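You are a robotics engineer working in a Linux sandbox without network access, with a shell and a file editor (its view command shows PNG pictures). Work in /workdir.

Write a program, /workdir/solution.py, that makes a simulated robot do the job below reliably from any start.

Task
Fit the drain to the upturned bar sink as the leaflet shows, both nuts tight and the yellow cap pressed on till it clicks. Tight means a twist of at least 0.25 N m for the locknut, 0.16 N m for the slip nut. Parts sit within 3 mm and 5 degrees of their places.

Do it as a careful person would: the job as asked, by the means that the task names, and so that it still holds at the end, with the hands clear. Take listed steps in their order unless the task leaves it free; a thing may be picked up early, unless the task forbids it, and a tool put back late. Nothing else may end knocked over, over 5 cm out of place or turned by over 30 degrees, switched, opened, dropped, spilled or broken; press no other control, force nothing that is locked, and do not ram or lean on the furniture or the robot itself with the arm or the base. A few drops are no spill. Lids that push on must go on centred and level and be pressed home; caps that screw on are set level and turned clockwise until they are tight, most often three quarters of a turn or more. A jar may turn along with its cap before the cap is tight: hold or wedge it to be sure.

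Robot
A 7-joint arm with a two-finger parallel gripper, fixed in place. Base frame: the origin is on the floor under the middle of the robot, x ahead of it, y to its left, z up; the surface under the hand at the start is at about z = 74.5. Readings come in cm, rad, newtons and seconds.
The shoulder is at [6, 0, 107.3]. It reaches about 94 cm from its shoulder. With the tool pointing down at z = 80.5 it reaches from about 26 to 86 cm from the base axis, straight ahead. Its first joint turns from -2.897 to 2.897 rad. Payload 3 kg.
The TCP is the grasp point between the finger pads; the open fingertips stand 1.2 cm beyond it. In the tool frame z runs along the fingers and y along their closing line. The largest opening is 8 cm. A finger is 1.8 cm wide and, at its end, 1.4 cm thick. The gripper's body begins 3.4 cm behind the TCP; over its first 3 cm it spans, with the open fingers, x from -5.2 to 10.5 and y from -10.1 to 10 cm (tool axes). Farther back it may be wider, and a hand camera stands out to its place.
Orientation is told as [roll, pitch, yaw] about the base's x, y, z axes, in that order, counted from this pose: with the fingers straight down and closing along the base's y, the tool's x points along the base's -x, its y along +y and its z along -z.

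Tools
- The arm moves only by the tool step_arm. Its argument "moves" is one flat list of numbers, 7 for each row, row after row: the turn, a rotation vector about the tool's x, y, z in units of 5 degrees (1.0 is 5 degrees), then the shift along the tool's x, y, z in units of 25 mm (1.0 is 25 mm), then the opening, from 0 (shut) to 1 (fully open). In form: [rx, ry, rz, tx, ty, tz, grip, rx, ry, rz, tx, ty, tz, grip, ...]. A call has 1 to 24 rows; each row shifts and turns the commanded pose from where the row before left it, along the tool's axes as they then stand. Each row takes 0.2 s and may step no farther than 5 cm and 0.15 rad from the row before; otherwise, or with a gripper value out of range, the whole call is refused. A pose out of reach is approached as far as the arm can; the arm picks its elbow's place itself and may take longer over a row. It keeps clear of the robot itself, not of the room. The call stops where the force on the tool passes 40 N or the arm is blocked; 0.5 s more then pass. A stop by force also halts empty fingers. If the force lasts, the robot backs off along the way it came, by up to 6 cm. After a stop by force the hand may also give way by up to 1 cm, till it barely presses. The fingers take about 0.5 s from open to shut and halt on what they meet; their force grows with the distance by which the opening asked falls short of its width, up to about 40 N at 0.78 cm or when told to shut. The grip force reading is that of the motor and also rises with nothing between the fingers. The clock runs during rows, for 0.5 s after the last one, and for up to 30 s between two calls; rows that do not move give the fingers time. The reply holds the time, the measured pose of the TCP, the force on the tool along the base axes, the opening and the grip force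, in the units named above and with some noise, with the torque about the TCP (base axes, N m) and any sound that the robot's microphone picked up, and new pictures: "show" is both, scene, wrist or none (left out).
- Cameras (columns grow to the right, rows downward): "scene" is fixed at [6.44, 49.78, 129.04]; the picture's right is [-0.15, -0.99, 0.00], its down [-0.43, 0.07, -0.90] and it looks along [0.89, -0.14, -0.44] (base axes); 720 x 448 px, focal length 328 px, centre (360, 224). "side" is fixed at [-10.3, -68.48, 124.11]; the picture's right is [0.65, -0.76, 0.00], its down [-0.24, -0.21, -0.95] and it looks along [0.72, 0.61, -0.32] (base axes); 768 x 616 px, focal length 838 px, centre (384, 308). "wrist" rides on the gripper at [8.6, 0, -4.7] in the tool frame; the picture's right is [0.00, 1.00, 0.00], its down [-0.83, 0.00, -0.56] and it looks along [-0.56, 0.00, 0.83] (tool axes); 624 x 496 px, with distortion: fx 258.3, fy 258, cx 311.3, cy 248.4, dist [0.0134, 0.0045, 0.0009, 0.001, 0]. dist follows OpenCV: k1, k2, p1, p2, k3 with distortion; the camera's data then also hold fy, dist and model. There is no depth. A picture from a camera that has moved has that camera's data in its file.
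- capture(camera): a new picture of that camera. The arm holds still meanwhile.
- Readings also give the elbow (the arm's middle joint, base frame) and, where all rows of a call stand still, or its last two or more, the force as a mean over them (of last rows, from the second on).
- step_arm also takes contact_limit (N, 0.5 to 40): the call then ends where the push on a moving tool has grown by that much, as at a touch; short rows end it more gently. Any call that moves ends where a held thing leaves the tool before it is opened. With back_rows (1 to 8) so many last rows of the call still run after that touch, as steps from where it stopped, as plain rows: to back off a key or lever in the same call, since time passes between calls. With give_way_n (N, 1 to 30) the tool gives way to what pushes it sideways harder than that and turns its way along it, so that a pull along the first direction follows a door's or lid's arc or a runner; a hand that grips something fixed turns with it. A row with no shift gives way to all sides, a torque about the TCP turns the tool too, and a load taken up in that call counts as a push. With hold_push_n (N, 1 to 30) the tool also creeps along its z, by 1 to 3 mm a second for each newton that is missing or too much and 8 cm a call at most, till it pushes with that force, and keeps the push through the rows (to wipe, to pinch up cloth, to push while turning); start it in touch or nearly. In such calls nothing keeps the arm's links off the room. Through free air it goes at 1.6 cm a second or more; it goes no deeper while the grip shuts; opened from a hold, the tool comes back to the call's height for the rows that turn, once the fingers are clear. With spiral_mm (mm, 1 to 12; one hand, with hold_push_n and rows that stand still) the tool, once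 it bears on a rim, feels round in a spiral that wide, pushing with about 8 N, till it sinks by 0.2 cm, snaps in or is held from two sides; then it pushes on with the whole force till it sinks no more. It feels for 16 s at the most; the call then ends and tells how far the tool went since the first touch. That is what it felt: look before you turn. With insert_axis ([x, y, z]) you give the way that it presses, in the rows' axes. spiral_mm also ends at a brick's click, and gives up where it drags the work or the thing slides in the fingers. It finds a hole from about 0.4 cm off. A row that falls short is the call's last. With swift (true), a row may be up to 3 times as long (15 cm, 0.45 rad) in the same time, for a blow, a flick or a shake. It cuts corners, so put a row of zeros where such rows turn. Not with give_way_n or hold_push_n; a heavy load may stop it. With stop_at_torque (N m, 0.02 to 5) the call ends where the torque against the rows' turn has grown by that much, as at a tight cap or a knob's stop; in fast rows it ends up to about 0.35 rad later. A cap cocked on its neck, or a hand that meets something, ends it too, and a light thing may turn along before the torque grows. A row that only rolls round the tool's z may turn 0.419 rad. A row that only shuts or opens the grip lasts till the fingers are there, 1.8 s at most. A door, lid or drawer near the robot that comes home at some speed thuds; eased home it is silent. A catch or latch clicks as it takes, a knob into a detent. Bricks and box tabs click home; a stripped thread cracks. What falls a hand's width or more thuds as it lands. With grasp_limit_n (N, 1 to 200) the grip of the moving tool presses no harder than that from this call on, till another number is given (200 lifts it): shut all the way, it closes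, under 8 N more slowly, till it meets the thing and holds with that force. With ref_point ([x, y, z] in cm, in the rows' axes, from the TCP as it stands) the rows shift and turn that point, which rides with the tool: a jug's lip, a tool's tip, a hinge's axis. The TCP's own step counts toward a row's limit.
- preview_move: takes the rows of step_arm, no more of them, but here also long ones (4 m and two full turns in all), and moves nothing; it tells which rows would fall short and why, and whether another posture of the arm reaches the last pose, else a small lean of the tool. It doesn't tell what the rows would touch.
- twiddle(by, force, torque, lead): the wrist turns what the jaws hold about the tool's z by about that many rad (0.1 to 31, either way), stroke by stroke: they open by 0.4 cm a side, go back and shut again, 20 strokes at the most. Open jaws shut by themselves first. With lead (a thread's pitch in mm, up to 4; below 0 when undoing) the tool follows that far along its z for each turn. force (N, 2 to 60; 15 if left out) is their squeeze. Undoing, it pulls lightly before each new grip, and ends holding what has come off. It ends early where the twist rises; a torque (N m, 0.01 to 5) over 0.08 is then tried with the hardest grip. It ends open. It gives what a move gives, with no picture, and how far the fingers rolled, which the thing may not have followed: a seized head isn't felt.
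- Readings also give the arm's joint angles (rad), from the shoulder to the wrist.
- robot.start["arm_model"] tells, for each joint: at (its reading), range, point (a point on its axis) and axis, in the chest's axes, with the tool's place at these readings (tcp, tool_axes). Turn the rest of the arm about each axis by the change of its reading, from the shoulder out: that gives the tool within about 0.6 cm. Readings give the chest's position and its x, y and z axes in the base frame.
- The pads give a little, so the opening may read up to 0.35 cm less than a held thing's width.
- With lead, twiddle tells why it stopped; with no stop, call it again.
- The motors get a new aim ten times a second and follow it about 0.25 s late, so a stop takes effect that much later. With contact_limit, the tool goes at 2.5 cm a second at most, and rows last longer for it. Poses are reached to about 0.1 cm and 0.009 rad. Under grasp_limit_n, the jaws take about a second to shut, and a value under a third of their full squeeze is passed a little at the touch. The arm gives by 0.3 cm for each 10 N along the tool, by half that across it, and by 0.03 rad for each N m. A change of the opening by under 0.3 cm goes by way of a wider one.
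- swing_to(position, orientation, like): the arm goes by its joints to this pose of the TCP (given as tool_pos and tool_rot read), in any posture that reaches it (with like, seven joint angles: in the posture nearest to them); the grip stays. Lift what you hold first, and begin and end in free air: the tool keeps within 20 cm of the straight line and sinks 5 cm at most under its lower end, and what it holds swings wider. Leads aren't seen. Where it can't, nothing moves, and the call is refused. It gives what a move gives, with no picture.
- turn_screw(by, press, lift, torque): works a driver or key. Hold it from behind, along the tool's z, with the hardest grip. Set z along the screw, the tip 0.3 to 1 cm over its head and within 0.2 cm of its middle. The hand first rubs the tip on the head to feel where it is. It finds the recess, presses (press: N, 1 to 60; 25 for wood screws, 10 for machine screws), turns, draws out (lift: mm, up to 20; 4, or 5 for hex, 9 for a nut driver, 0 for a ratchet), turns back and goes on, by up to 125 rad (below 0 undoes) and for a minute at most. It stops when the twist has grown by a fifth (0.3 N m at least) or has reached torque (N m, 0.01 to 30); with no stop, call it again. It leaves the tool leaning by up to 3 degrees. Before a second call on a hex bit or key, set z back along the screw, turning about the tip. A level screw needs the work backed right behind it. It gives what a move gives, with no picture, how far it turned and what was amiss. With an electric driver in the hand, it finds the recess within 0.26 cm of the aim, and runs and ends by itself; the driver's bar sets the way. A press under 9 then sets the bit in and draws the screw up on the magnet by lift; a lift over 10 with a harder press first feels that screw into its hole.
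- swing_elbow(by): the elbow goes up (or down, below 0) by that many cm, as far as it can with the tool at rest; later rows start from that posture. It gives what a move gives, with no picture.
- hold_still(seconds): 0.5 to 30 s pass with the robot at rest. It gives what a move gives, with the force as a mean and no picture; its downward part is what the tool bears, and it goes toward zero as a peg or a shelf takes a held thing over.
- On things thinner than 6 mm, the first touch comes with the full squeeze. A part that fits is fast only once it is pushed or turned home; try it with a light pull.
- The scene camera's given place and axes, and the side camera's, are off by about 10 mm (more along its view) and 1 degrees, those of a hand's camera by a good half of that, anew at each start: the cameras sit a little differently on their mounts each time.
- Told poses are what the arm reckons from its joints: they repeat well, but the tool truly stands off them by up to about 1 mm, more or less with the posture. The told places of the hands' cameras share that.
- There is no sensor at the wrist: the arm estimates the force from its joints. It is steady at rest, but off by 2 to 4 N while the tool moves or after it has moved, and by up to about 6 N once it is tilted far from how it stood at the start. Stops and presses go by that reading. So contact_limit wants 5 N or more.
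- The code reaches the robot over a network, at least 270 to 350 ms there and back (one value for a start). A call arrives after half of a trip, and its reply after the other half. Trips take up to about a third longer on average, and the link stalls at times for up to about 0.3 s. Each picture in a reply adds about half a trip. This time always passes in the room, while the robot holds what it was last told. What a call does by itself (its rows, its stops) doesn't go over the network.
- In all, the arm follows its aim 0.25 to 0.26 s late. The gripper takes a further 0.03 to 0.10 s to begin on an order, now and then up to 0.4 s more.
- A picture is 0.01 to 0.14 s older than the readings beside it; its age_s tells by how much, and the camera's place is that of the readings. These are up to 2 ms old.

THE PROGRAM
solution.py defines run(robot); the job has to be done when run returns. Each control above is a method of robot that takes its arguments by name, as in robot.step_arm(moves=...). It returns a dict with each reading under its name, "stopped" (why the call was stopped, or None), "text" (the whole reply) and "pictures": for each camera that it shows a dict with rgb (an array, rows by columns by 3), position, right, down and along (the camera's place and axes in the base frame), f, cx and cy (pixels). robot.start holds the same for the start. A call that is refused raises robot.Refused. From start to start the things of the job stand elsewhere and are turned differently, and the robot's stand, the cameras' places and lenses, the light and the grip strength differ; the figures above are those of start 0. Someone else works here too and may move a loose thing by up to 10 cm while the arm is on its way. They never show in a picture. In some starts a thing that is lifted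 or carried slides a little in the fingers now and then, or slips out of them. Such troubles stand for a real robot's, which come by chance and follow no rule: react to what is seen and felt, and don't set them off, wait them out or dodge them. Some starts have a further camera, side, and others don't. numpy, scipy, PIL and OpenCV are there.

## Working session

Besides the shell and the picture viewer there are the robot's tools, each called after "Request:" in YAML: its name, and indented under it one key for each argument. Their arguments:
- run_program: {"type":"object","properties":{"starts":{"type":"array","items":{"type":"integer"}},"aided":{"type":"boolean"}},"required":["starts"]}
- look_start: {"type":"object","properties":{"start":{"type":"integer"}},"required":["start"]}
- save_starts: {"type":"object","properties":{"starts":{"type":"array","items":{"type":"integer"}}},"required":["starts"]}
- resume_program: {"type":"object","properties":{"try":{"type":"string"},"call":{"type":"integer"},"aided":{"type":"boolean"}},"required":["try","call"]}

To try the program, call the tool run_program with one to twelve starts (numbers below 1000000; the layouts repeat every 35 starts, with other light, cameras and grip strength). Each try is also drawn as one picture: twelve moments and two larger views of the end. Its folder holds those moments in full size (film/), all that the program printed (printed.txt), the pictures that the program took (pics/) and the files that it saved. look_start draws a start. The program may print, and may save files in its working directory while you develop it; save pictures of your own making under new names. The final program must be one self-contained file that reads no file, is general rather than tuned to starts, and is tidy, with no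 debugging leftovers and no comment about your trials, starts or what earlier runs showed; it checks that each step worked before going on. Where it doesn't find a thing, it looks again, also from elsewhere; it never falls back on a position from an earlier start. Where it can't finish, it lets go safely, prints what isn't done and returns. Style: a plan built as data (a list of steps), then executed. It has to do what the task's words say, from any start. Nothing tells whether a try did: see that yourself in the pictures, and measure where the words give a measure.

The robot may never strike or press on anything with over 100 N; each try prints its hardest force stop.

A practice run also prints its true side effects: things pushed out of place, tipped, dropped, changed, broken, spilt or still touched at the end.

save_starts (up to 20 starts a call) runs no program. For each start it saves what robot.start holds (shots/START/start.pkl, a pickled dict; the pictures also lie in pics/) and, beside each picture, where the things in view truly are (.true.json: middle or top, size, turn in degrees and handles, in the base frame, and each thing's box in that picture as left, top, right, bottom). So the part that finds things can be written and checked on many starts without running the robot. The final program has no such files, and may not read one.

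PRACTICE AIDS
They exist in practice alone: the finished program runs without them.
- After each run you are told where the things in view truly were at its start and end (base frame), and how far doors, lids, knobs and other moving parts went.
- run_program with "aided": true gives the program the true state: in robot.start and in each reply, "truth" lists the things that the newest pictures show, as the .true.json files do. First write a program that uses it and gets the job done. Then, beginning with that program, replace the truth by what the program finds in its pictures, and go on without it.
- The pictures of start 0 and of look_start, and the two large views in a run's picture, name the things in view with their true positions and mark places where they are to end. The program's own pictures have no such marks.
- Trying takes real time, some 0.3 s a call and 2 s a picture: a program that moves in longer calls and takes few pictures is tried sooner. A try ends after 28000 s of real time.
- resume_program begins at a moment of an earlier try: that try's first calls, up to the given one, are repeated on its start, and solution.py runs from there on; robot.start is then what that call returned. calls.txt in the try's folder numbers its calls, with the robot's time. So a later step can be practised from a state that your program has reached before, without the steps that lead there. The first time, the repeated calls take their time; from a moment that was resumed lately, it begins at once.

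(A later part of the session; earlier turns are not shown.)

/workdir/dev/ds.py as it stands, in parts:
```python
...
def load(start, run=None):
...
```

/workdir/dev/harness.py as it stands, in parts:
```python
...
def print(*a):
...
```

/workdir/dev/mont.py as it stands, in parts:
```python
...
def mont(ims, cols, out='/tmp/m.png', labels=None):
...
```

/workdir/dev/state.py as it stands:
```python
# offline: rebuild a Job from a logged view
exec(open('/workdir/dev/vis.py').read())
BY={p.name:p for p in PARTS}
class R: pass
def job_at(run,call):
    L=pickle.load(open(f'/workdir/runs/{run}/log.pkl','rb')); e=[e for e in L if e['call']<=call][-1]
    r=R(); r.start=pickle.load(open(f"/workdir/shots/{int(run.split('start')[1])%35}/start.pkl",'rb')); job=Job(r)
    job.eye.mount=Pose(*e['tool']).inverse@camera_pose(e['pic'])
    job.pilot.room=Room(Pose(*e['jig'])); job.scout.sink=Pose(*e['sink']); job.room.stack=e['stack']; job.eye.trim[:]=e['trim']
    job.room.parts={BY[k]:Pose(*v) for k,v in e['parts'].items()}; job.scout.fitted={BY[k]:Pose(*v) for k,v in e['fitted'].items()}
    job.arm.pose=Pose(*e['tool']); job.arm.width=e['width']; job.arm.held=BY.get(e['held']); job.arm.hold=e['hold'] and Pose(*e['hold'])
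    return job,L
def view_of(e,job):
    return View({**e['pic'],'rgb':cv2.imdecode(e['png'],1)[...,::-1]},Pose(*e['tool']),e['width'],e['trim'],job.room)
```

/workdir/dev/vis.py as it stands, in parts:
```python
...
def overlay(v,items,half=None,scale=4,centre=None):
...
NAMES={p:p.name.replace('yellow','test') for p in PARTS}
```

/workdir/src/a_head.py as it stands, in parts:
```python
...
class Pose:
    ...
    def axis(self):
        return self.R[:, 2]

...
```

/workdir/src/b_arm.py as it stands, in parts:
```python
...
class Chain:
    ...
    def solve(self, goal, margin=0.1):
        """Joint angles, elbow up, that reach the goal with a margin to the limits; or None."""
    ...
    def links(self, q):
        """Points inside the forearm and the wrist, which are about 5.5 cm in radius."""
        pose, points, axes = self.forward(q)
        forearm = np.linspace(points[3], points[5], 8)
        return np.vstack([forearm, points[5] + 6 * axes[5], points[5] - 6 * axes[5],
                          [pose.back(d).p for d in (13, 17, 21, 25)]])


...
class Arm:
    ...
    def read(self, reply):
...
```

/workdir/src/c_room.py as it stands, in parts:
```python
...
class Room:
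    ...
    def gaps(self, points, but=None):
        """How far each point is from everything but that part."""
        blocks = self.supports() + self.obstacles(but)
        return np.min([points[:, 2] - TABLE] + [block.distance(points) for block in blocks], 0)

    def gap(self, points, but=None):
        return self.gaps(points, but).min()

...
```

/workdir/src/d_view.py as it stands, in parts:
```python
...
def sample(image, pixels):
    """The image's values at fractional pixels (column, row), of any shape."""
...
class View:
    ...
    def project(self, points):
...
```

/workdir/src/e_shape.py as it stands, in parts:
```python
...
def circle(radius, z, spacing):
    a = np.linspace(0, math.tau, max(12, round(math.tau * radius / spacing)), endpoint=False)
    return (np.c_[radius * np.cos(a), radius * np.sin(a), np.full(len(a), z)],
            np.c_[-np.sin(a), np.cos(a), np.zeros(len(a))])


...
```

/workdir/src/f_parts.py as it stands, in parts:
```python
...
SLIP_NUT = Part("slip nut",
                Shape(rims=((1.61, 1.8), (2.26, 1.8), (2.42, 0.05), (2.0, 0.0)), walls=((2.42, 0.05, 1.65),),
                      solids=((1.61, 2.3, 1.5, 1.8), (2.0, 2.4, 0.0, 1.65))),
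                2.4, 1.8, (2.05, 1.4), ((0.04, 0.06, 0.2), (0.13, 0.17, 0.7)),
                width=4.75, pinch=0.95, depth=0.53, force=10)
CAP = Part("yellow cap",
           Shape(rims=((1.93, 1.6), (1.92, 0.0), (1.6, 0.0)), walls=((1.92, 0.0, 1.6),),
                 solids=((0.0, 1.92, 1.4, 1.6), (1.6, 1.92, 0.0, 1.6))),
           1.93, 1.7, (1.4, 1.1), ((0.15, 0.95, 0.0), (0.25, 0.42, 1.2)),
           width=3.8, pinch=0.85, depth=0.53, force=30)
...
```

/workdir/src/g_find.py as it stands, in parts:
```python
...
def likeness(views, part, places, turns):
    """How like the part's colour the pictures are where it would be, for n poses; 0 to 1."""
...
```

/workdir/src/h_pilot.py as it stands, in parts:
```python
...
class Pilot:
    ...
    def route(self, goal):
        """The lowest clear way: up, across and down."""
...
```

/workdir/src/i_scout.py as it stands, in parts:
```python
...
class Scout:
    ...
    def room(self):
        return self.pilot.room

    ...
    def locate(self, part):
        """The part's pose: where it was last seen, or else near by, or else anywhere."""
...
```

```bash
cd /workdir && echo == 3; grep -E 'slip nut|Done' runs/032_start3/out.txt | head -30 | cut -c1-190; echo == 20;  cut -c1-250 runs/032_start20/out.txt | sed -n '10,30p'; echo == 1;  grep -v '  \. ' runs/032_start1/out.txt | awk '/Done: put the slip/{f=1} f' | head -32 | cut -c1-170
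```

```text
== 3
[16] ## Done: find the sink
[28] cands slip nut | 0.89/185 [81.47, 40.92, 76.21] tilt 21.9 ERR [0.07, 0.02, 0.01] truetilt 22
[28] ## Done: find the parts
[30] inspect slip nut q 0.03 NONE [81.41, 40.96, 76.22] tilt 20.8 ERR [-3.69, -9.14, 0.82] truetilt 0
[34] cands slip nut | 0.77/144 [85.15, 50.13, 75.4] tilt 1.9 ERR [0.05, 0.03, 0.0] truetilt 0
[40] inspect slip nut q 0.80 [85.13, 50.11, 75.39] tilt 0.0 ERR [0.03, 0.01, -0.01] truetilt 0
[44] inspect slip nut q 0.81 [85.12, 50.08, 75.4] tilt 0.0 ERR [0.02, -0.02, -0.0] truetilt 0
[48] inspect slip nut q 0.83 [85.12, 50.08, 75.39] tilt 0.0 ERR [0.02, -0.02, -0.01] truetilt 0
[48] ## Done: have the slip nut within reach
[48] ## Done: have the cap within reach
[102] ## Done: put the rubber gasket on
[152] ## Done: have the gasket lie flat
[186] ## Done: put the friction ring on
[186] ## Done: have the friction ring lie flat
[217] ## Done: put the locknut on
[240] ## Done: tighten the locknut
[300] ## Done: put the flanged washer on
[331] ## Done: stand the tailpiece on
[336] inspect slip nut q 0.83 [85.12, 50.08, 75.4] tilt 0.0 ERR [0.02, -0.02, -0.0] truetilt 0
[336] ## Setback (put the slip nut on): the slip nut lies where the hand cannot take it
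[342] inspect slip nut q 0.82 [85.11, 50.09, 75.39] tilt 0.0 ERR [0.01, -0.01, -0.01] truetilt 0
[342] ## Setback (put the slip nut on): the slip nut lies where the hand cannot take it
[348] inspect slip nut q 0.82 [85.14, 50.08, 75.39] tilt 0.0 ERR [0.04, -0.02, -0.01] truetilt 0
[348] ## Setback (put the slip nut on): the slip nut lies where the hand cannot take it
[354] inspect slip nut q 0.82 [85.12, 50.07, 75.4] tilt 0.0 ERR [0.02, -0.03, -0.0] truetilt 0
[354] ## Setback (put the slip nut on): the slip nut lies where the hand cannot take it
[360] inspect slip nut q 0.83 [85.12, 50.09, 75.38] tilt 0.0 ERR [0.02, -0.01, -0.02] truetilt 0
[360] ## Setback (put the slip nut on): the slip nut lies where the hand cannot take it
[366] inspect slip nut q 0.82 [85.12, 50.07, 75.38] tilt 0.0 ERR [0.02, -0.03, -0.02] truetilt 0
[366] ## Setback (put the slip nut on): the slip nut lies where the hand cannot take it
== 20
[28] cands tailpiece | 0.69/156 [33.42, 49.4, 78.71] tilt 0.2 ERR [0.12, 0.0, 0.01] truetilt 0 | 0.57/25 [47.18, 97.12, 78.36] tilt 9.6 ERR [13.88, 47.72, -0.34] truetilt 0
[28] ## Done: find the parts
[28] ## Done: have the slip nut within reach
[29]   . step_ [77.03, 44.87, 83.34] F [0.8, 1.0, -0.4] Tz -0.25 w 8.02 the forearm leant on something, up to 12 N stopped in row 8: the arm was blocked; the commanded pose is now the measured one
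[29] ## Setback (have the cap within reach): the arm was stopped: stopped in row 8: the arm was blocked; the commanded pose is now the measured one
[30]   . step_ [77.08, 44.84, 83.37] F [1.2, 1.7, 0.0] Tz -0.37 w 8.02 the forearm leant on something, up to 4 N
[31]   . step_ [77.08, 44.84, 83.37] F [1.1, 1.3, 0.2] Tz -0.34 w 8.02
[32]   . step_ [77.18, 44.85, 83.48] F [0.2, 1.0, -0.8] Tz -0.12 w 8.02 the forearm leant on something, up to 24 N stopped in row 4: the arm was blocked (forearm on something outside); the commanded pose is now the measured o
[32] ## Setback (have the cap within reach): the arm was stopped: stopped in row 4: the arm was blocked (forearm on something outside); the commanded pose is now the measured one
[34]   . step_ [77.18, 44.84, 83.47] F [0.7, 0.9, -0.8] Tz -0.19 w 8.02
[35]   . step_ [77.73, 45.22, 84.06] F [-0.3, 0.6, -0.4] Tz -0.28 w 8.02 the forearm leant on something, up to 33 N hardest press of base, trunk or arm so far: 31 N stopped in row 5: the arm was blocked (forearm on something outside); the commanded p
[35] ## Setback (have the cap within reach): the arm was stopped: stopped in row 5: the arm was blocked (forearm on something outside); the commanded pose is now the measured one
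[36]   . step_ [77.73, 45.22, 84.05] F [0.2, 0.8, 0.0] Tz -0.3 w 8.02 the forearm leant on something, up to 15 N hardest press of base, trunk or arm so far: 31 N
[37]   . step_ [77.73, 45.22, 84.05] F [0.3, 0.7, 0.1] Tz -0.29 w 8.02 the forearm leant on something, up to 13 N hardest press of base, trunk or arm so far: 31 N
[38]   . step_ [77.78, 45.44, 84.19] F [0.0, 0.1, 0.0] Tz -0.33 w 8.02 the forearm leant on something, up to 39 N hardest press of base, trunk or arm so far: 37 N stopped in row 4: the arm was blocked (forearm on something outside); the commanded pos
[38] ## Setback (have the cap within reach): the arm was stopped: stopped in row 4: the arm was blocked (forearm on something outside); the commanded pose is now the measured one
[39]   . step_ [77.77, 45.42, 84.18] F [-0.6, 0.4, -1.5] Tz -0.32 w 8.02 the forearm leant on something, up to 7 N hardest press of base, trunk or arm so far: 37 N
[40]   . step_ [77.77, 45.42, 84.18] F [-0.5, 0.5, -1.6] Tz -0.34 w 8.02 the forearm leant on something, up to 5 N hardest press of base, trunk or arm so far: 37 N
[41]   . step_ [77.76, 45.41, 84.2] F [0.2, 0.4, -1.3] Tz -0.38 w 8.02 the forearm leant on something, up to 18 N hardest press of base, trunk or arm so far: 37 N stopped in row 4: the arm was blocked (forearm on something outside); the commanded pos
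[41] ## Setback (have the cap within reach): the arm was stopped: stopped in row 4: the arm was blocked (forearm on something outside); the commanded pose is now the measured one
[42]   . step_ [77.76, 45.42, 84.21] F [-0.5, 0.5, -0.6] Tz -0.53 w 8.02 hardest press of base, trunk or arm so far: 37 N
== 1
[351] ## Done: put the slip nut on
[436] sink q 0.89 [52.38, 49.32, 86.16] [52.3, 49.3]
[439] sink q 0.88 [52.28, 49.2, 86.06] [52.3, 49.3]
[439] inspect slip nut q 0.57 NONE [52.46, 49.19, 90.11] tilt 1.2 ERR [0.16, -0.11, 0.21] truetilt 0
[439] ## Setback (tighten the slip nut): the slip nut is no longer in its place
[453] cands slip nut | 0.69/54 [49.17, 56.2, 87.53] tilt 133.9 ERR [-3.13, 6.9, -2.37] truetilt 0 | 0.47/7 [66.19, 44.84, 85.45] tilt 33.8 ERR [13.89, -4.46, -4.45] truet
[455] inspect slip nut q 0.28 NONE [49.69, 56.26, 88.09] tilt 50.2 ERR [-2.61, 6.96, -1.81] truetilt 0
[457] inspect slip nut q 0.35 NONE [65.48, 46.15, 86.42] tilt 37.1 ERR [13.18, -3.15, -3.48] truetilt 0
[479] cands slip nut | 0.62/36 [47.21, 45.99, 87.1] tilt 102.3 ERR [-5.09, -3.31, -2.8] truetilt 0 | 0.51/21 [51.62, 51.69, 90.09] tilt 88.3 ERR [-0.68, 2.39, 0.19] truet
[483] inspect slip nut q 0.64 [47.26, 46.1, 85.98] tilt 87.1 ERR [-5.04, -3.2, -3.92] truetilt 0
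[483] ## Setback (put the slip nut on): the slip nut lies where the hand cannot take it
[489] inspect slip nut q 0.59 NONE [47.52, 46.33, 83.92] tilt 98.8 ERR [-4.78, -2.97, -5.98] truetilt 0
[493] cands slip nut | 0.88/126 [47.57, 45.89, 87.02] tilt 92.2 ERR [-4.73, -3.41, -2.88] truetilt 0 | 0.54/55 [52.91, 44.74, 88.6] tilt 91.0 ERR [0.61, -4.56, -1.3] true
[497] inspect slip nut q 0.58 NONE [47.26, 46.15, 85.56] tilt 98.0 ERR [-5.04, -3.15, -4.34] truetilt 0
[502] inspect slip nut q 0.49 NONE [53.32, 44.48, 89.04] tilt 100.1 ERR [1.02, -4.82, -0.86] truetilt 0
[506] inspect slip nut q 0.35 NONE [33.46, 57.56, 76.78] tilt 154.4 ERR [-18.84, 8.26, -13.12] truetilt 0
[518] cands slip nut | 0.79/60 [56.71, 41.71, 88.46] tilt 73.9 ERR [4.41, -7.59, -1.44] truetilt 0 | 0.60/19 [50.77, 56.36, 88.74] tilt 81.2 ERR [-1.53, 7.06, -1.16] true
[523] inspect slip nut q 0.48 NONE [56.26, 41.31, 87.91] tilt 72.6 ERR [3.96, -7.99, -1.99] truetilt 0
[525] inspect slip nut q 0.31 NONE [51.35, 54.91, 88.93] tilt 99.0 ERR [-0.95, 5.61, -0.97] truetilt 0
[529] inspect slip nut q 0.47 NONE [53.16, 61.45, 87.71] tilt 79.4 ERR [0.86, 12.15, -2.19] truetilt 0
[551] cands slip nut | 0.65/40 [47.24, 45.97, 87.18] tilt 102.6 ERR [-5.06, -3.33, -2.72] truetilt 0 | 0.54/29 [51.61, 51.77, 89.94] tilt 89.2 ERR [-0.69, 2.47, 0.04] tru
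[555] inspect slip nut q 0.67 [47.25, 46.27, 85.2] tilt 93.8 ERR [-5.05, -3.03, -4.7] truetilt 0
[555] ## Setback (put the slip nut on): the slip nut lies where the hand cannot take it
[561] inspect slip nut q 0.56 NONE [47.55, 46.3, 83.94] tilt 99.3 ERR [-4.75, -3.0, -5.96] truetilt 0
[565] cands slip nut | 0.87/129 [47.48, 46.01, 86.59] tilt 93.2 ERR [-4.82, -3.29, -3.31] truetilt 0 | 0.59/58 [50.58, 42.63, 87.2] tilt 88.5 ERR [-1.72, -6.67, -2.7] tru
[569] inspect slip nut q 0.58 [47.75, 46.03, 87.54] tilt 100.1 ERR [-4.55, -3.27, -2.36] truetilt 0
[569] take slip nut [47.63, 45.91, 88.14] slant 240 shallow False open 7.0 tooltilt 20
[573] ## Setback (put the slip nut on): the slip nut is no longer where it was seen
[581] inspect slip nut q 0.80 [47.49, 45.93, 85.37] tilt 90.4 ERR [-4.81, -3.37, -4.53] truetilt 0
[581] ## Setback (put the slip nut on): the slip nut lies where the hand cannot take it
[587] inspect slip nut q 0.58 NONE [47.49, 46.35, 83.93] tilt 98.9 ERR [-4.81, -2.95, -5.97] truetilt 0
[591] cands slip nut | 0.87/124 [47.56, 45.85, 87.11] tilt 89.5 ERR [-4.74, -3.45, -2.79] truetilt 0 | 0.51/42 [52.97, 44.74, 88.54] tilt 91.7 ERR [0.67, -4.56, -1.36] tr
```

View /workdir/runs/032_start20/film.png

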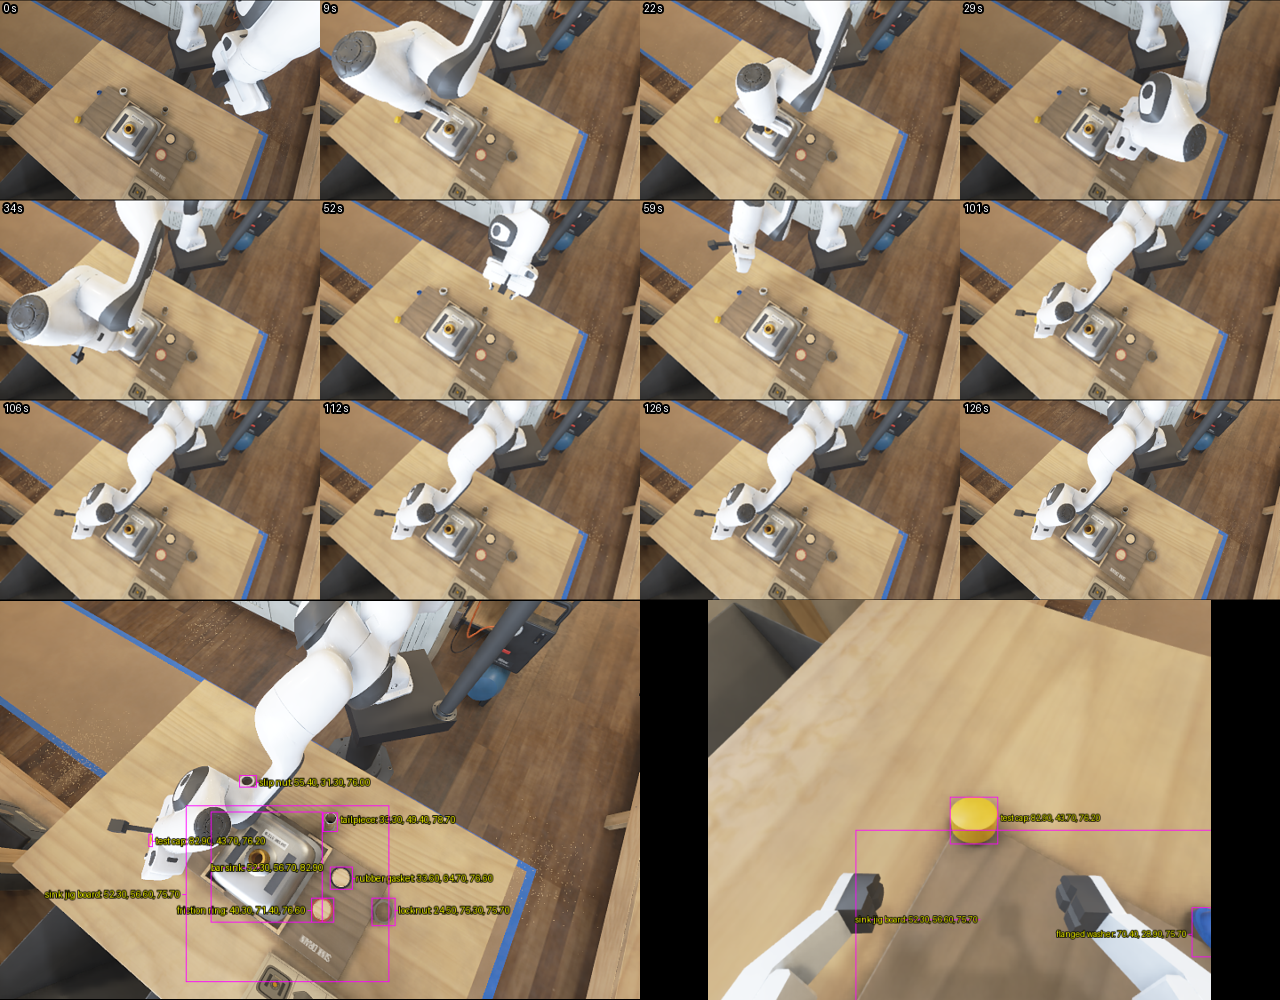

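```bash
cd /workdir && sed -n 27,34p runs/032_start20/calls.txt; ls runs/032_start20/film; cat > /tmp/t6.py <<'EOF'
exec(open('/workdir/dev/state.py').read())
job,L=job_at('032_start20',28)
S=pickle.load(open('/workdir/runs/032_start20/states.pkl','rb'))[28]; job.room.parts={BY[k]:Pose(*v) for k,v in S['parts'].items()}
print(job.room.parts[CAP].p)
def travel(goal):
    c=job.arm.chain; q=c.solve(goal,.15); print(goal.p,goal.axis,goal.R[:,0],q.round(2),job.room.gaps(c.links(q)).round(1)); print(c.links(q).round(1))
    for p in job.pilot.route(goal):
        q=c.solve(p,0); print(p.p.round(1),p.axis.round(2),q is not None and (q.round(2),job.room.gap(c.links(q)).round(1)))
    raise SystemExit
job.pilot.travel=travel
job.scout.locate(CAP)
EOF
python3 /tmp/t6.py
```

```text
27 62.0 s step_arm
28 62.3 s capture
29 94.8 s step_arm
30 96.4 s step_arm
31 97.4 s step_arm
32 99.2 s step_arm
33 100.8 s step_arm
34 101.8 s step_arm
00_0s.png
01_9s.png
02_22s.png
03_29s.png
04_34s.png
05_52s.png
06_59s.png
07_101s.png
08_106s.png
09_112s.png
10_126s.png
11_126s.png
[82.56380064 43.74075229 75.45929676]
[77.06220739 45.30297175 81.87226404] [ 0.73834141 -0.20414715 -0.64278761] [ 0.619542   -0.1712998   0.76604444] [ 0.64  1.16 -0.    1.04 -1.18  0.71 -1.37] [37.9 35.2 30.2 25.4 21.  17.1 14.1 12.2  7.  17.4  7.4  7.6  9.4 10.1]
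[[ 31.8  19.4 112.4]
 [ 35.9  22.4 110.2]
 [ 40.   25.5 107.9]
 [ 44.1  28.6 105.6]
 [ 48.2  31.7 103.3]
 [ 52.3  34.7 101.1]
 [ 56.4  37.8  98.8]
 [ 60.5  40.9  96.5]
 [ 56.6  40.7  92. ]
 [ 64.5  41.  101. ]
 [ 67.4  47.9  90.2]
 [ 64.5  48.8  92.8]
 [ 61.5  49.6  95.4]
 [ 58.6  50.4  97.9]]
[73.1 39.3 99. ] [ 0.54  0.14 -0.83] (array([ 0.53,  0.58, -0.  ,  1.66, -0.43,  0.36, -2.51]), np.float64(25.9))
[73.1 39.3 99. ] [ 0.54  0.14 -0.83] (array([ 0.53,  0.58, -0.  ,  1.66, -0.43,  0.36, -2.51]), np.float64(25.9))
[74.1 41.3 95.1] [ 0.55  0.06 -0.83] (array([ 0.55,  0.7 , -0.  ,  1.53, -0.59,  0.43, -2.27]), np.float64(22.0))
[75.  42.8 91.1] [ 0.59 -0.02 -0.81] (array([ 0.58,  0.83, -0.  ,  1.39, -0.76,  0.51, -2.02]), np.float64(17.8))
[75.9 44.  87.3] [ 0.64 -0.1  -0.77] (array([ 0.6 ,  0.96, -0.  ,  1.26, -0.92,  0.59, -1.77]), np.float64(13.6))
[76.6 44.8 84.2] [ 0.69 -0.16 -0.71] (array([ 0.63,  1.07, -0.  ,  1.14, -1.07,  0.66, -1.55]), np.float64(9.9))
[77.1 45.3 81.9] [ 0.74 -0.2  -0.64] (array([ 0.64,  1.16, -0.  ,  1.04, -1.18,  0.71, -1.37]), np.float64(7.0))
[77.1 45.3 81.9] [ 0.74 -0.2  -0.64] (array([ 0.64,  1.16, -0.  ,  1.04, -1.18,  0.71, -1.37]), np.float64(7.0))
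[77.1 45.3 81.9] [ 0.74 -0.2  -0.64] (array([ 0.64,  1.16, -0.  ,  1.04, -1.18,  0.71, -1.37]), np.float64(7.0))
```

```bash
cd /workdir && grep -E "inspect (yellow|slip).*(9[0-9]|89)\.[0-9]+\] tilt" runs/032*/out.txt | cut -c1-150 | sed 's/runs.032_//; s/.out.txt//' | grep -v "tilt [0-9][0-9]"; cat > /tmp/t7.py <<'EOF'
exec(open('/workdir/dev/state.py').read())
ims=[];labs=[]
for run,calls,part in (('31',(446,448),CAP),('5',(414,416),CAP),('1',(436,439),SLIP_NUT)):
    job,L=job_at('032_start'+run,calls[0])
    for e in L:
        if e['call'] in calls:
            v=view_of(e,job); t=[t for t in e['truth'] if t['name']==NAMES[part]][0]; P=Pose(np.array(t['centre'])-part.middle)
            ims.append(overlay(v,[(part.shape,P)],half=90,scale=3,centre=P(part.middle))); labs.append(f"{run}/{e['call']}")
            px=v.project(P(circle(*part.core,part.core[0]/2)[0])); print(run,e['call'],sample(v.hues,px).mean(0).round(2),sample(v.rgb,px).mean(0).round(),likeness([v],part,P.p[None],P.R[None]))
mont(ims,4,labels=labs)
EOF
python3 /tmp/t7.py
```

```text
start0:[261] inspect slip nut q 0.67 [66.89, -7.07, 90.45] tilt 1.6 ERR [-0.11, -0.07, -0.15] truetilt 0
start0:[345] inspect slip nut q 0.82 [66.82, -7.13, 89.83] tilt 1.5 ERR [-0.08, -0.03, -0.07] truetilt 0
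start0:[376] inspect yellow cap q 0.87 [66.9, -7.09, 98.18] tilt 0.5 ERR [-0.1, 0.01, -0.12] truetilt 0
start0:[391] inspect yellow cap q 0.86 [66.91, -7.08, 98.17] tilt 0.5 ERR [-0.09, 0.02, -0.13] truetilt 0
start1:[351] inspect slip nut q 0.67 [52.28, 49.41, 90.42] tilt 1.6 ERR [-0.02, -0.09, -0.18] truetilt 0
start1:[439] inspect slip nut q 0.57 NONE [52.46, 49.19, 90.11] tilt 1.2 ERR [0.16, -0.11, 0.21] truetilt 0
start12:[361] inspect slip nut q 0.69 [66.96, -7.06, 90.45] tilt 0.6 ERR [-0.04, -0.06, -0.15] truetilt 0
start12:[457] inspect slip nut q 0.73 [66.92, -7.21, 89.82] tilt 0.8 ERR [-0.08, -0.11, -0.08] truetilt 0
start12:[491] inspect yellow cap q 0.26 NONE [66.95, -7.17, 98.18] tilt 0.3 ERR [-0.05, 0.03, -0.12] truetilt 0
start12:[533] inspect yellow cap q 0.23 NONE [66.91, -7.22, 98.22] tilt 3.2 ERR [-0.09, -0.02, -0.08] truetilt 0
start16:[315] inspect slip nut q 0.86 [38.09, 63.63, 90.42] tilt 1.0 ERR [-0.11, 0.03, -0.18] truetilt 0
start16:[434] inspect slip nut q 0.83 [38.16, 63.55, 89.8] tilt 1.0 ERR [-0.14, 0.05, -0.1] truetilt 0
start16:[464] inspect slip nut q 0.84 [38.14, 63.5, 89.8] tilt 0.9 ERR [-0.16, -0.0, -0.1] truetilt 0
start16:[495] inspect yellow cap q 0.33 NONE [38.2, 63.54, 99.38] tilt 4.7 ERR [-0.1, 0.04, 1.08] truetilt 0
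start31:[331] inspect slip nut q 0.73 [61.97, 8.02, 90.52] tilt 1.6 ERR [-0.03, 0.02, -0.08] truetilt 0
start31:[417] inspect slip nut q 0.75 [61.89, 7.99, 89.86] tilt 1.3 ERR [-0.01, -0.01, -0.04] truetilt 0
start31:[448] inspect yellow cap q 0.89 NONE [61.9, 7.97, 98.27] tilt 0.2 ERR [0.0, -0.03, -0.03] truetilt 0
start4:[369] inspect slip nut q 0.70 [66.98, 2.99, 90.48] tilt 1.5 ERR [-0.02, -0.01, -0.12] truetilt 0
start4:[461] inspect slip nut q 0.77 [66.96, 2.94, 89.85] tilt 0.8 ERR [-0.04, -0.06, -0.05] truetilt 0
start4:[536] inspect yellow cap q 0.32 NONE [66.98, 2.89, 99.48] tilt 1.8 ERR [-0.02, -0.11, 1.18] truetilt 0
start5:[283] inspect slip nut q 0.69 [72.11, 8.0, 90.52] tilt 1.2 ERR [-0.09, -0.0, -0.08] truetilt 0
start5:[367] inspect slip nut q 0.75 [72.05, 7.89, 89.88] tilt 1.3 ERR [-0.05, -0.01, -0.02] truetilt 0
start5:[398] inspect yellow cap q 0.84 [72.11, 7.96, 98.25] tilt 0.3 ERR [0.01, -0.04, -0.05] truetilt 0
start5:[416] inspect yellow cap q 0.26 NONE [72.12, 7.95, 98.1] tilt 1.1 ERR [0.02, 0.05, -0.1] truetilt 0
start9:[399] inspect slip nut q 0.71 [55.85, 45.97, 90.46] tilt 1.1 ERR [-0.05, -0.03, -0.14] truetilt 0
start9:[487] inspect slip nut q 0.70 [55.88, 45.94, 89.76] tilt 1.2 ERR [-0.02, 0.04, -0.14] truetilt 0
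start9:[516] inspect yellow cap q 0.27 NONE [55.9, 45.98, 98.26] tilt 0.4 ERR [0.0, 0.08, -0.04] truetilt 0
31 446 [ 0.14  1.04 -0.02] [226. 195.  65.] [0.93871706]
31 448 [0.12 0.93 0.07] [218. 193.  74.] [0.93075128]
5 414 [0.13 1.08 0.21] [241. 212.  69.] [0.86058688]
5 416 [0.09 0.89 0.17] [247. 226. 100.] [0.59094878]
1 436 [0.1  0.17 0.04] [205. 186. 160.] [0.62755219]
1 439 [0.09 0.14 0.05] [160. 147. 128.] [0.71354492]
```

View /tmp/m.png

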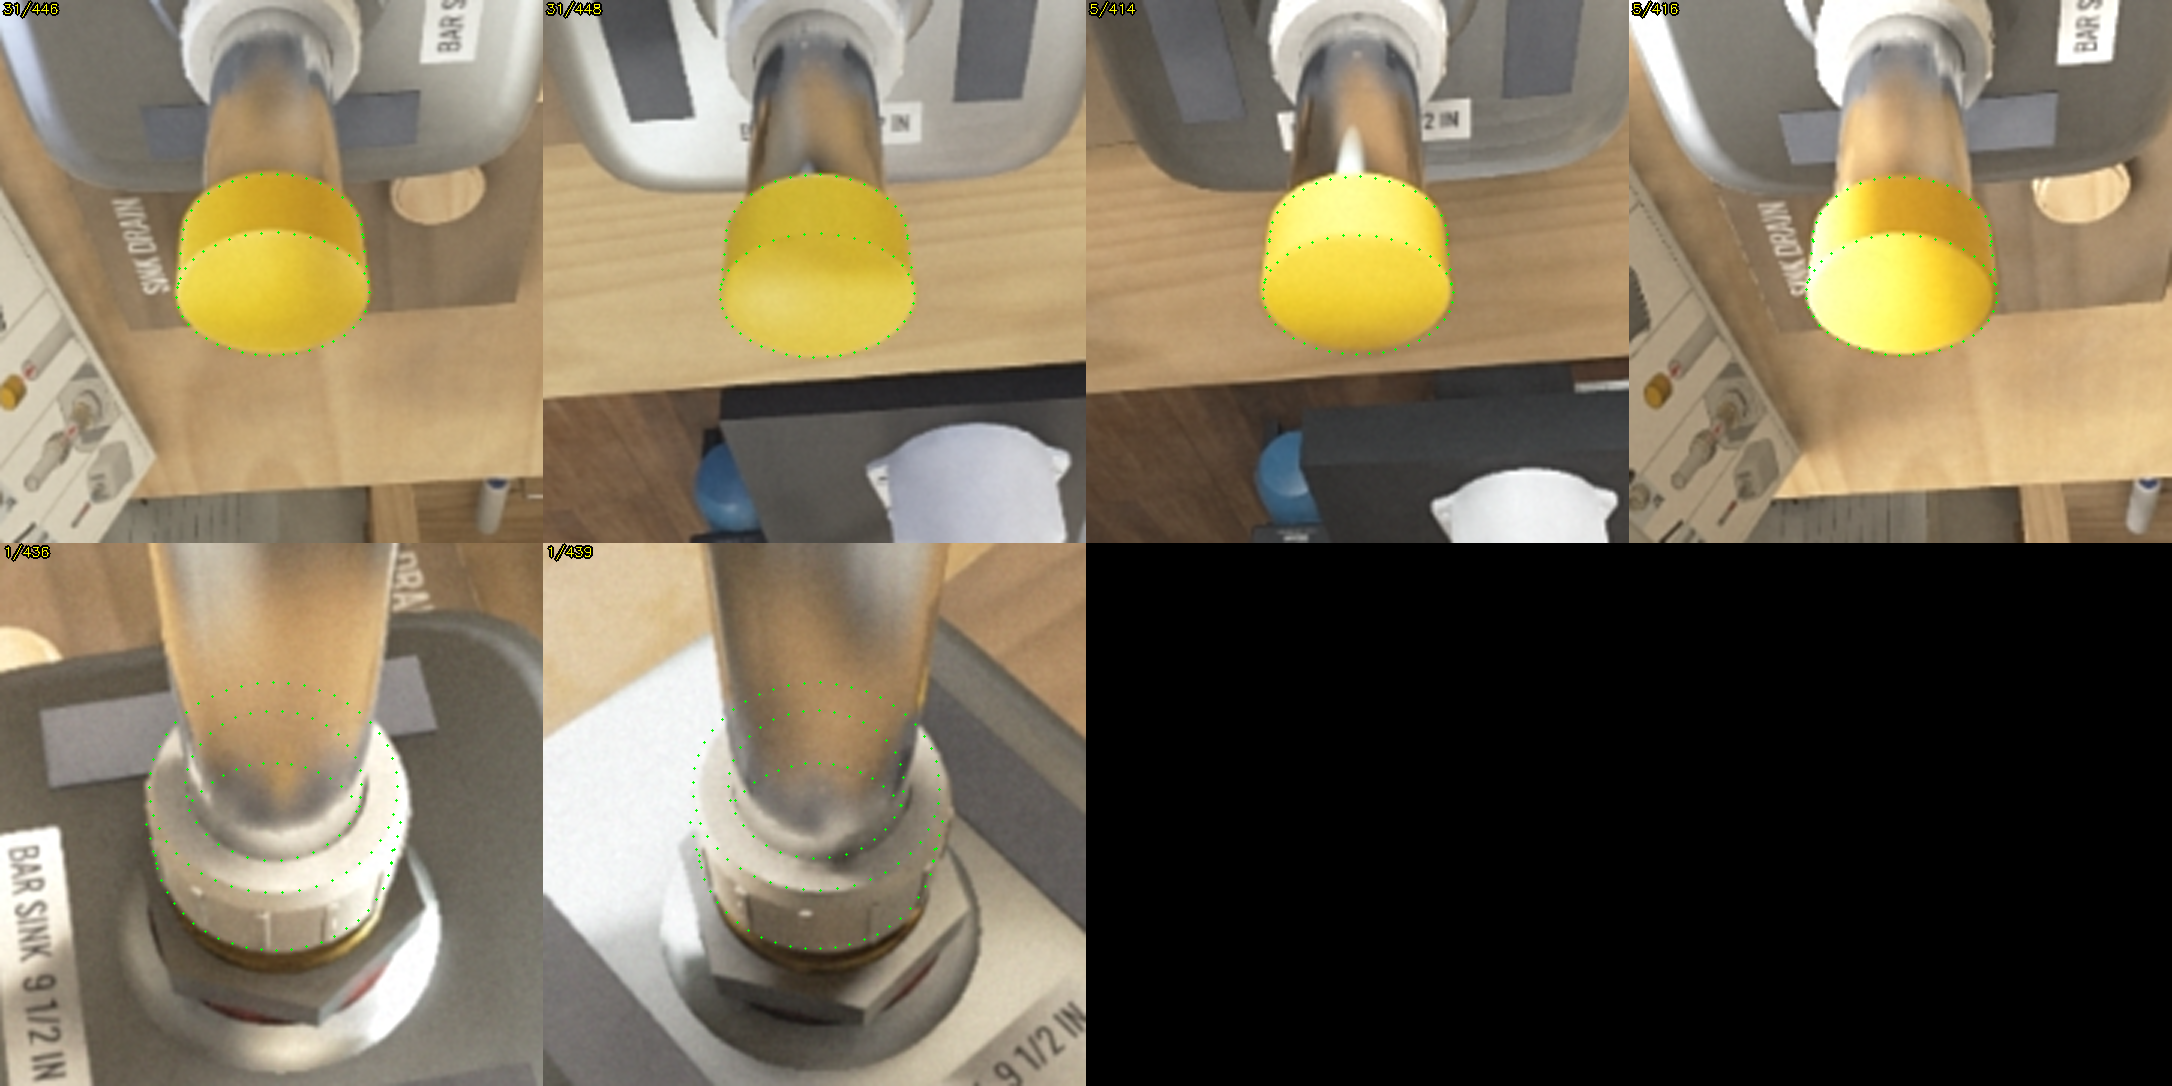

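```bash
cd /workdir && cat > dev/brief <<'EOF'
#!/bin/bash
# dev/brief run_dir...: one line per try with the calls spent in each step and the takes
for d in "$@"; do python3 - $d <<'PY'
import sys,re
out=[];last=0;ev=[]
for l in open(sys.argv[1]+'/out.txt'):
    m=re.match(r'\[(\d+)\] (.*)',l)
    if not m: continue
    c,t=int(m[1]),m[2]
    if t.startswith('take '):
        s=re.search(r'slant (\S+) shallow (\S+)',t); ev.append(t.split('[')[0].split()[-1][:4]+('/'+s[1] if s[1]!='0' else '')+('s' if s[2]=='True' else ''))
    elif t.startswith('inspect') and 'NONE' in t: ev.append('?')
    elif t.startswith('## Setback'): ev.append('!'+t.split('): ')[1][:28].replace(' ','_'))
    elif t.startswith('## Done'):
        if c>last: out.append(f"{t.split()[2][:3]}.{t.split()[-1][:4] if t.split()[-1] not in('on','flat','reach','nut') else t.split()[4][:4]}:{c-last}"+(f"({' '.join(ev)})" if len(ev)>1+('rubber' in t) else ''))
        last=c;ev=[]
    elif t.startswith(('END','ABORT','CRASH','## Giving')): out.append((f"({' '.join(ev)})" if ev else '')+t[:45]); ev=[]
print(sys.argv[1].split('/')[-1],' '.join(out)[:900])
PY
done
EOF
chmod +x dev/brief; dev/brief runs/032_start{0,1,3,4,5,9,12,16,31}
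```

```text
032_start0 fin.sink:18 fin.part:13 put.rubb:52 put.fric:34 put.lock:33 tig.lock:23 put.flan:30 sta.tail:27 put.slip:31 tig.slip:84 put.cap:31 pre.clic:15 tak.clea:1 END sim 1020 s, cpu 108 s, pics 75
032_start1 fin.sink:16 fin.part:12 hav.cap:22 put.rubb:80(gasks ? gasks gask) hav.gask:15 put.fric:35 put.lock:33 tig.lock:19 put.flan:32 sta.tail:56(tail/72 tail) put.slip:31 (? !the_slip_nut_is_no_longer_in ? ? !the_slip_nut_lies_where_the_ ? ? ? ? ? ? ? !the_slip_nut_lies_where_the_ ? nut/240 !the_slip_nut_is_no_longer_wh !the_slip_nut_lies_where_the_ ? !the_slip_nut_lies_where_the_ ?)ABORT END sim 1703 s, cpu 272 s, pics 156
032_start3 fin.sink:16 fin.part:12 hav.slip:20 put.rubb:54 hav.gask:50 put.fric:34 put.lock:31 tig.lock:23 put.flan:60(wash wash) sta.tail:31 (!the_slip_nut_lies_where_the_ !the_slip_nut_lies_where_the_ !the_slip_nut_lies_where_the_ !the_slip_nut_lies_where_the_ !the_slip_nut_lies_where_the_ !the_slip_nut_lies_where_the_ !the_slip_nut_lies_where_the_ !the_slip_nut_lies_where_the_)ABORT END sim 945 s, cpu 157 s, pics 94
032_start4 fin.sink:18 fin.part:13 hav.slip:25 put.rubb:52 put.fric:34 put.lock:59(lock !the_part_slipped_out_of_the_ ? lock) tig.lock:24 put.flan:77(wash !the_part_slipped_out_of_the_ wash !the_part_slipped_out_of_the_ ? wash) sta.tail:34 put.slip:33 tig.slip:92 (cap ? ? ?)## Giving up: the yellow cap is nowhere to be END sim 1453 s, cpu 171 s, pics 114
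032_start5 fin.sink:16 fin.part:12 hav.cap:22 put.rubb:51 put.fric:35 put.lock:31 tig.lock:23 put.flan:26 sta.tail:31 put.slip:36 tig.slip:84 put.cap:31 (? !the_yellow_cap_is_no_longer_ !the_camera_cannot_be_brought !the_camera_cannot_be_brought !the_camera_cannot_be_brought !the_camera_cannot_be_brought !the_camera_cannot_be_brought !the_camera_cannot_be_brought !the_camera_cannot_be_brought)ABORT END sim 1045 s, cpu 147 s, pics 84
032_start9 fin.sink:16 fin.part:12 hav.cap:24 put.rubb:49 put.fric:30 put.lock:29 tig.lock:23 put.flan:137(wash wash wash wash) sta.tail:29 put.slip:50(nut !the_slip_nut_is_no_longer_wh ? nut) tig.slip:88 (cap ? !the_camera_cannot_be_brought !the_camera_cannot_be_brought !the_camera_cannot_be_brought !the_camera_cannot_be_brought !the_camera_cannot_be_brought !the_camera_cannot_be_brought)ABORT END sim 1472 s, cpu 207 s, pics 116
032_start12 fin.sink:18 fin.part:13 put.rubb:54 put.fric:35 put.lock:28 tig.lock:21 put.flan:79(wash/12 wash wash) sta.tail:32 put.slip:81(nut !the_slip_nut_does_not_go_on nut) tig.slip:96 (? cap ? ? ? ?)## Giving up: the yellow cap is nowhere to be END sim 1471 s, cpu 165 s, pics 114
032_start16 fin.sink:16 fin.part:12 hav.cap:24 put.rubb:55 put.fric:53(ring/24 rings) put.lock:29 tig.lock:20 put.flan:26 sta.tail:33 put.slip:47 tig.slip:149 (cap ? !the_camera_cannot_be_brought !the_camera_cannot_be_brought !the_camera_cannot_be_brought !the_camera_cannot_be_brought !the_camera_cannot_be_brought !the_camera_cannot_be_brought !the_camera_cannot_be_brought)ABORT END sim 1381 s, cpu 157 s, pics 91
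032_start31 fin.sink:18 fin.part:12 put.rubb:51 hav.gask:17 put.fric:31 put.lock:33 tig.lock:19 put.flan:58(? wash/12 wash) sta.tail:62(tail/96 tail) put.slip:30 tig.slip:86 (cap ? ? ? !the_camera_cannot_be_brought !the_camera_cannot_be_brought !the_camera_cannot_be_brought !the_camera_cannot_be_brought !the_camera_cannot_be_brought !the_camera_cannot_be_brought !the_camera_cannot_be_brought !the_camera_cannot_be_brought)ABORT END sim 1264 s, cpu 169 s, pics 98
```

```bash
cd /workdir && sec(){ awk -v a="$2" -v b="$3" '$0~a{f=1} f{print} f&&$0~b{exit}' runs/$1/out.txt | grep -v "sink q" | sed 's/step_ //; s/Tz [-0-9.]* //' | cut -c1-150; }; echo == 9; sec 032_start9 "Done: tighten the lock" "Done: put the flanged" | grep -vE '^\[[0-9]+\]   \..* w [0-9.]+$'; echo == 3; sec 032_start3 "Done: tighten the lock" "Done: put the flanged"| grep -vE '^\[[0-9]+\]   \..* w [0-9.]+$'; echo == 12; sec 032_start12 "Done: tighten the lock" "Done: put the flanged"| grep -vE '^\[[0-9]+\]   \..* w [0-9.]+$'
```

```text
== 9
[183] ## Done: tighten the locknut
[187] inspect flanged washer q 0.85 [60.5, 15.84, 75.05] tilt 0.0 ERR [-0.0, 0.04, -0.05] truetilt 0
[187] take flanged washer [60.49, 15.84, 75.97] slant 0 shallow False open 4.9 tooltilt 0
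[195] recheck q 0.88 [60.5, 15.84, 75.97]
[200] hold q 0.78 [-0.13, 0.04, 1.54] [0.01, 0.0, -1.0] [60.58, 15.97, 79.0] tilt 0.3 ERR [0.08, 0.07, -0.1] truetilt 0
[202] hold q 0.67 [-0.26, 0.08, 1.62] [0.01, 0.0, -1.0] [55.88, 46.2, 93.48] tilt 0.5 ERR [0.08, 0.2, -0.12] truetilt 0
[202] aim q 0.91 [55.85, 46.02, 90.06]
[204]   . [55.81, 45.75, 91.56] F [0.2, 1.0, 0.0] w 2.72 TOUCH
[204] let go flanged washer foot [55.86, 46.0, 89.94]
[212] inspect flanged washer q 0.72 [55.82, 45.86, 90.55] tilt 2.6 ERR [0.02, 0.06, -0.05] truetilt 3
[212] take flanged washer [55.82, 45.9, 91.47] slant 0 shallow False open 4.9 tooltilt 3
[220] recheck q 0.77 [55.82, 45.88, 91.48]
[225] hold q 0.49 [-0.16, 0.05, 1.54] [-0.0, -0.01, -1.0] [55.86, 45.73, 94.61] tilt 1.7 ERR [0.16, -0.07, -0.19] truetilt 2
[227] hold q 0.42 [-0.18, 0.05, 1.55] [-0.0, -0.01, -1.0] [55.87, 46.01, 93.7] tilt 0.3 ERR [0.17, -0.09, -0.2] truetilt 1
[227] aim q 0.81 [55.86, 46.0, 90.07]
[232]   . [55.72, 46.18, 91.38] F [0.7, 0.2, 1.6] w 3.19 TOUCH
[232] let go flanged washer foot [55.88, 46.06, 89.83]
[241] inspect flanged washer q 0.67 [55.73, 46.2, 90.59] tilt 3.0 ERR [0.03, 0.1, -0.01] truetilt 3
[241] take flanged washer [55.74, 46.15, 91.51] slant 0 shallow False open 4.9 tooltilt 3
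[249] recheck q 0.61 [55.73, 46.2, 91.52]
[254] hold q 0.35 [0.31, 0.03, 1.22] [-0.02, 0.06, -1.0] [55.8, 46.54, 94.97] tilt 6.1 ERR [0.1, 0.44, 0.17] truetilt 7
[256] hold q 0.45 [0.25, 0.08, 1.16] [0.01, 0.07, -1.0] [55.86, 45.94, 93.77] tilt 1.9 ERR [0.16, 0.34, 0.17] truetilt 3
[256] aim q 0.89 [55.87, 46.0, 90.07]
[260]   . [55.63, 45.87, 91.49] F [-1.1, -1.1, 2.3] w 3.04 TOUCH
[261]   . [55.61, 45.88, 91.48] F [-0.9, 0.0, 0.7] w 3.06 TOUCH
[262]   . [55.61, 45.86, 91.48] F [-1.0, -0.8, 1.5] w 3.06 TOUCH
[264] hold q 0.43 [0.24, 0.1, 1.16] [0.02, 0.07, -1.0] [55.81, 46.03, 93.6] tilt 1.0 ERR [0.11, 0.33, 0.2] truetilt 2
[264] aim q 0.85 [55.87, 46.0, 90.1]
[270]   . [55.61, 45.91, 91.45] F [0.3, -0.2, 1.4] w 3.06 TOUCH
[271]   . [55.58, 45.86, 91.45] F [0.2, 0.9, 1.2] w 3.06 TOUCH
[272]   . [55.59, 45.88, 91.45] F [-1.0, -0.6, 1.8] w 3.06 TOUCH
[274] hold q 0.45 [0.21, 0.11, 1.18] [0.03, 0.08, -1.0] [55.82, 46.0, 93.63] tilt 0.7 ERR [0.12, 0.3, 0.13] truetilt 1
[274] aim q 0.90 [55.86, 46.0, 90.08]
[280]   . [55.56, 45.94, 91.46] F [1.0, -0.2, 1.0] w 3.06 TOUCH
[281]   . [55.54, 45.89, 91.46] F [-1.1, 0.5, 1.3] w 3.06 TOUCH
[282]   . [55.54, 45.9, 91.47] F [0.6, -1.3, -0.7] w 3.06 TOUCH
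[284] hold q 0.42 [0.18, 0.11, 1.2] [0.04, 0.08, -1.0] [55.81, 45.99, 93.59] tilt 0.3 ERR [0.11, 0.29, 0.19] truetilt 0
[284] aim q 0.87 [55.86, 46.0, 90.08]
[287]   . [55.63, 45.9, 91.47] F [0.5, -0.7, 1.3] w 3.06 TOUCH
[287] let go flanged washer foot [55.92, 45.99, 90.29]
[295] inspect flanged washer q 0.64 [55.8, 45.83, 90.6] tilt 2.0 ERR [0.0, 0.03, 0.0] truetilt 3
[295] take flanged washer [55.8, 45.86, 91.53] slant 0 shallow False open 4.9 tooltilt 2
[299] recheck q 0.73 [55.81, 45.85, 91.53]
[304] hold q 0.41 [0.18, -0.0, 1.44] [-0.01, 0.0, -1.0] [55.89, 45.74, 94.7] tilt 2.0 ERR [0.09, 0.04, 0.1] truetilt 1
[306] hold q 0.44 [0.05, 0.02, 1.56] [0.03, 0.01, -1.0] [55.82, 46.14, 93.52] tilt 2.2 ERR [0.02, 0.04, -0.08] truetilt 3
[306] aim q 0.91 [55.85, 46.0, 90.08]
[312]   . [55.79, 46.05, 91.51] F [0.2, 0.0, 1.9] w 2.72 TOUCH
[312] let go flanged washer foot [55.87, 45.96, 89.95]
[320] inspect flanged washer q 0.70 [55.82, 46.04, 90.48] tilt 0.4 ERR [0.02, 0.04, -0.02] truetilt 0
[320] ## Done: put the flanged washer on
== 3
[240] ## Done: tighten the locknut
[244] inspect flanged washer q 0.84 [64.12, 36.33, 76.27] tilt 0.0 ERR [0.02, 0.03, -0.03] truetilt 0
[244] take flanged washer [64.12, 36.33, 77.2] slant 0 shallow False open 4.9 tooltilt 0
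[253] recheck q 0.83 [64.14, 36.37, 77.2]
[258] hold q 0.50 [-0.19, -0.01, 1.5] [-0.0, -0.0, -1.0] [64.09, 36.37, 80.25] tilt 0.6 ERR [-0.01, 0.07, -0.05] truetilt 0
[260] hold q 0.47 [-0.26, -0.01, 1.55] [0.0, -0.0, -1.0] [52.42, 49.42, 93.6] tilt 0.5 ERR [-0.08, 0.02, -0.1] truetilt 1
[260] aim q 0.92 [52.36, 49.51, 90.1]
[266]   . [52.45, 49.32, 91.57] F [0.0, -0.2, 2.3] w 2.73 TOUCH
[266] let go flanged washer foot [52.29, 49.51, 90.01]
[274] inspect flanged washer q 0.70 [52.27, 49.09, 90.59] tilt 4.8 ERR [0.07, -0.01, -0.01] truetilt 6
[274] take flanged washer [52.28, 49.17, 91.52] slant 0 shallow False open 4.9 tooltilt 5
[282] recheck q 0.73 [52.29, 49.18, 91.52]
[287] hold q 0.46 [-0.09, -0.01, 1.48] [-0.0, -0.0, -1.0] [52.35, 49.01, 94.6] tilt 4.7 ERR [0.05, 0.01, 0.0] truetilt 5
[289] hold q 0.53 [-0.15, -0.01, 1.55] [-0.01, -0.0, -1.0] [52.48, 49.47, 93.62] tilt 0.8 ERR [-0.02, -0.03, -0.08] truetilt 1
[289] aim q 0.93 [52.35, 49.49, 90.1]
[291]   . [52.42, 49.58, 91.58] F [-0.4, -0.7, 1.6] w 2.66 TOUCH
[291] let go flanged washer foot [52.33, 49.45, 90.03]
[300] inspect flanged washer q 0.70 [52.39, 49.54, 90.48] tilt 0.6 ERR [-0.01, 0.04, -0.02] truetilt 0
[300] ## Done: put the flanged washer on
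== 12
[169] ## Done: tighten the locknut
[174] inspect flanged washer q 0.73 [52.65, -24.01, 75.77] tilt 33.1 ERR [-0.05, -0.01, -0.13] truetilt 34
[174] take flanged washer [52.02, -24.0, 76.44] slant 12 shallow False open 4.9 tooltilt 45
[178] recheck q 0.78 [52.06, -23.98, 76.47]
[183] hold q 0.49 [-0.1, -0.01, 1.5] [0.21, 0.0, -0.98] [52.54, -23.98, 79.74] tilt 33.0 ERR [-0.06, 0.02, -0.06] truetilt 33
[185] hold q 0.63 [-0.14, -0.01, 1.51] [0.21, -0.0, -0.98] [48.84, -27.09, 79.03] tilt 0.3 ERR [-0.06, 0.01, -0.17] truetilt 0
[187] let go flanged washer foot [48.88, -27.09, 74.35]
[195] inspect flanged washer q 0.83 [48.84, -27.1, 75.05] tilt 0.0 ERR [-0.06, -0.0, -0.05] truetilt 0
[195] take flanged washer [48.84, -27.1, 75.97] slant 0 shallow False open 4.9 tooltilt 0
[202] recheck q 0.73 [48.86, -27.09, 75.97]
[207] hold q 0.46 [0.06, -0.0, 1.55] [0.01, -0.0, -1.0] [48.84, -27.0, 79.07] tilt 0.5 ERR [-0.06, -0.0, -0.03] truetilt 0
[209] hold q 0.52 [0.37, 0.01, 1.34] [-0.01, -0.0, -1.0] [67.0, -6.76, 93.8] tilt 0.8 ERR [-0.0, 0.24, 0.2] truetilt 0
[209] aim q 0.88 [66.92, -7.04, 90.04]
[215]   . [66.82, -7.38, 91.58] F [-1.0, 0.7, 2.1] w 2.65 TOUCH
[215] let go flanged washer foot [66.92, -7.03, 90.24]
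[224] inspect flanged washer q 0.71 [66.83, -7.31, 90.58] tilt 4.1 ERR [-0.07, -0.01, -0.02] truetilt 4
[224] take flanged washer [66.86, -7.25, 91.5] slant 0 shallow False open 4.9 tooltilt 4
[229] recheck q 0.74 [66.83, -7.24, 91.51]
[234] hold q 0.46 [-0.04, 0.0, 1.55] [0.01, 0.0, -1.0] [66.71, -7.32, 94.66] tilt 4.3 ERR [-0.09, -0.02, -0.04] truetilt 4
[236] hold q 0.48 [-0.08, 0.01, 1.59] [0.01, 0.0, -1.0] [66.88, -7.12, 93.58] tilt 0.3 ERR [-0.02, -0.02, -0.12] truetilt 1
[236] aim q 0.87 [66.92, -7.04, 90.04]
[239] let go flanged washer foot [67.01, -7.01, 89.84]
[248] inspect flanged washer q 0.72 [66.98, -7.0, 90.46] tilt 0.7 ERR [-0.02, 0.0, -0.04] truetilt 0
[248] ## Done: put the flanged washer on
```

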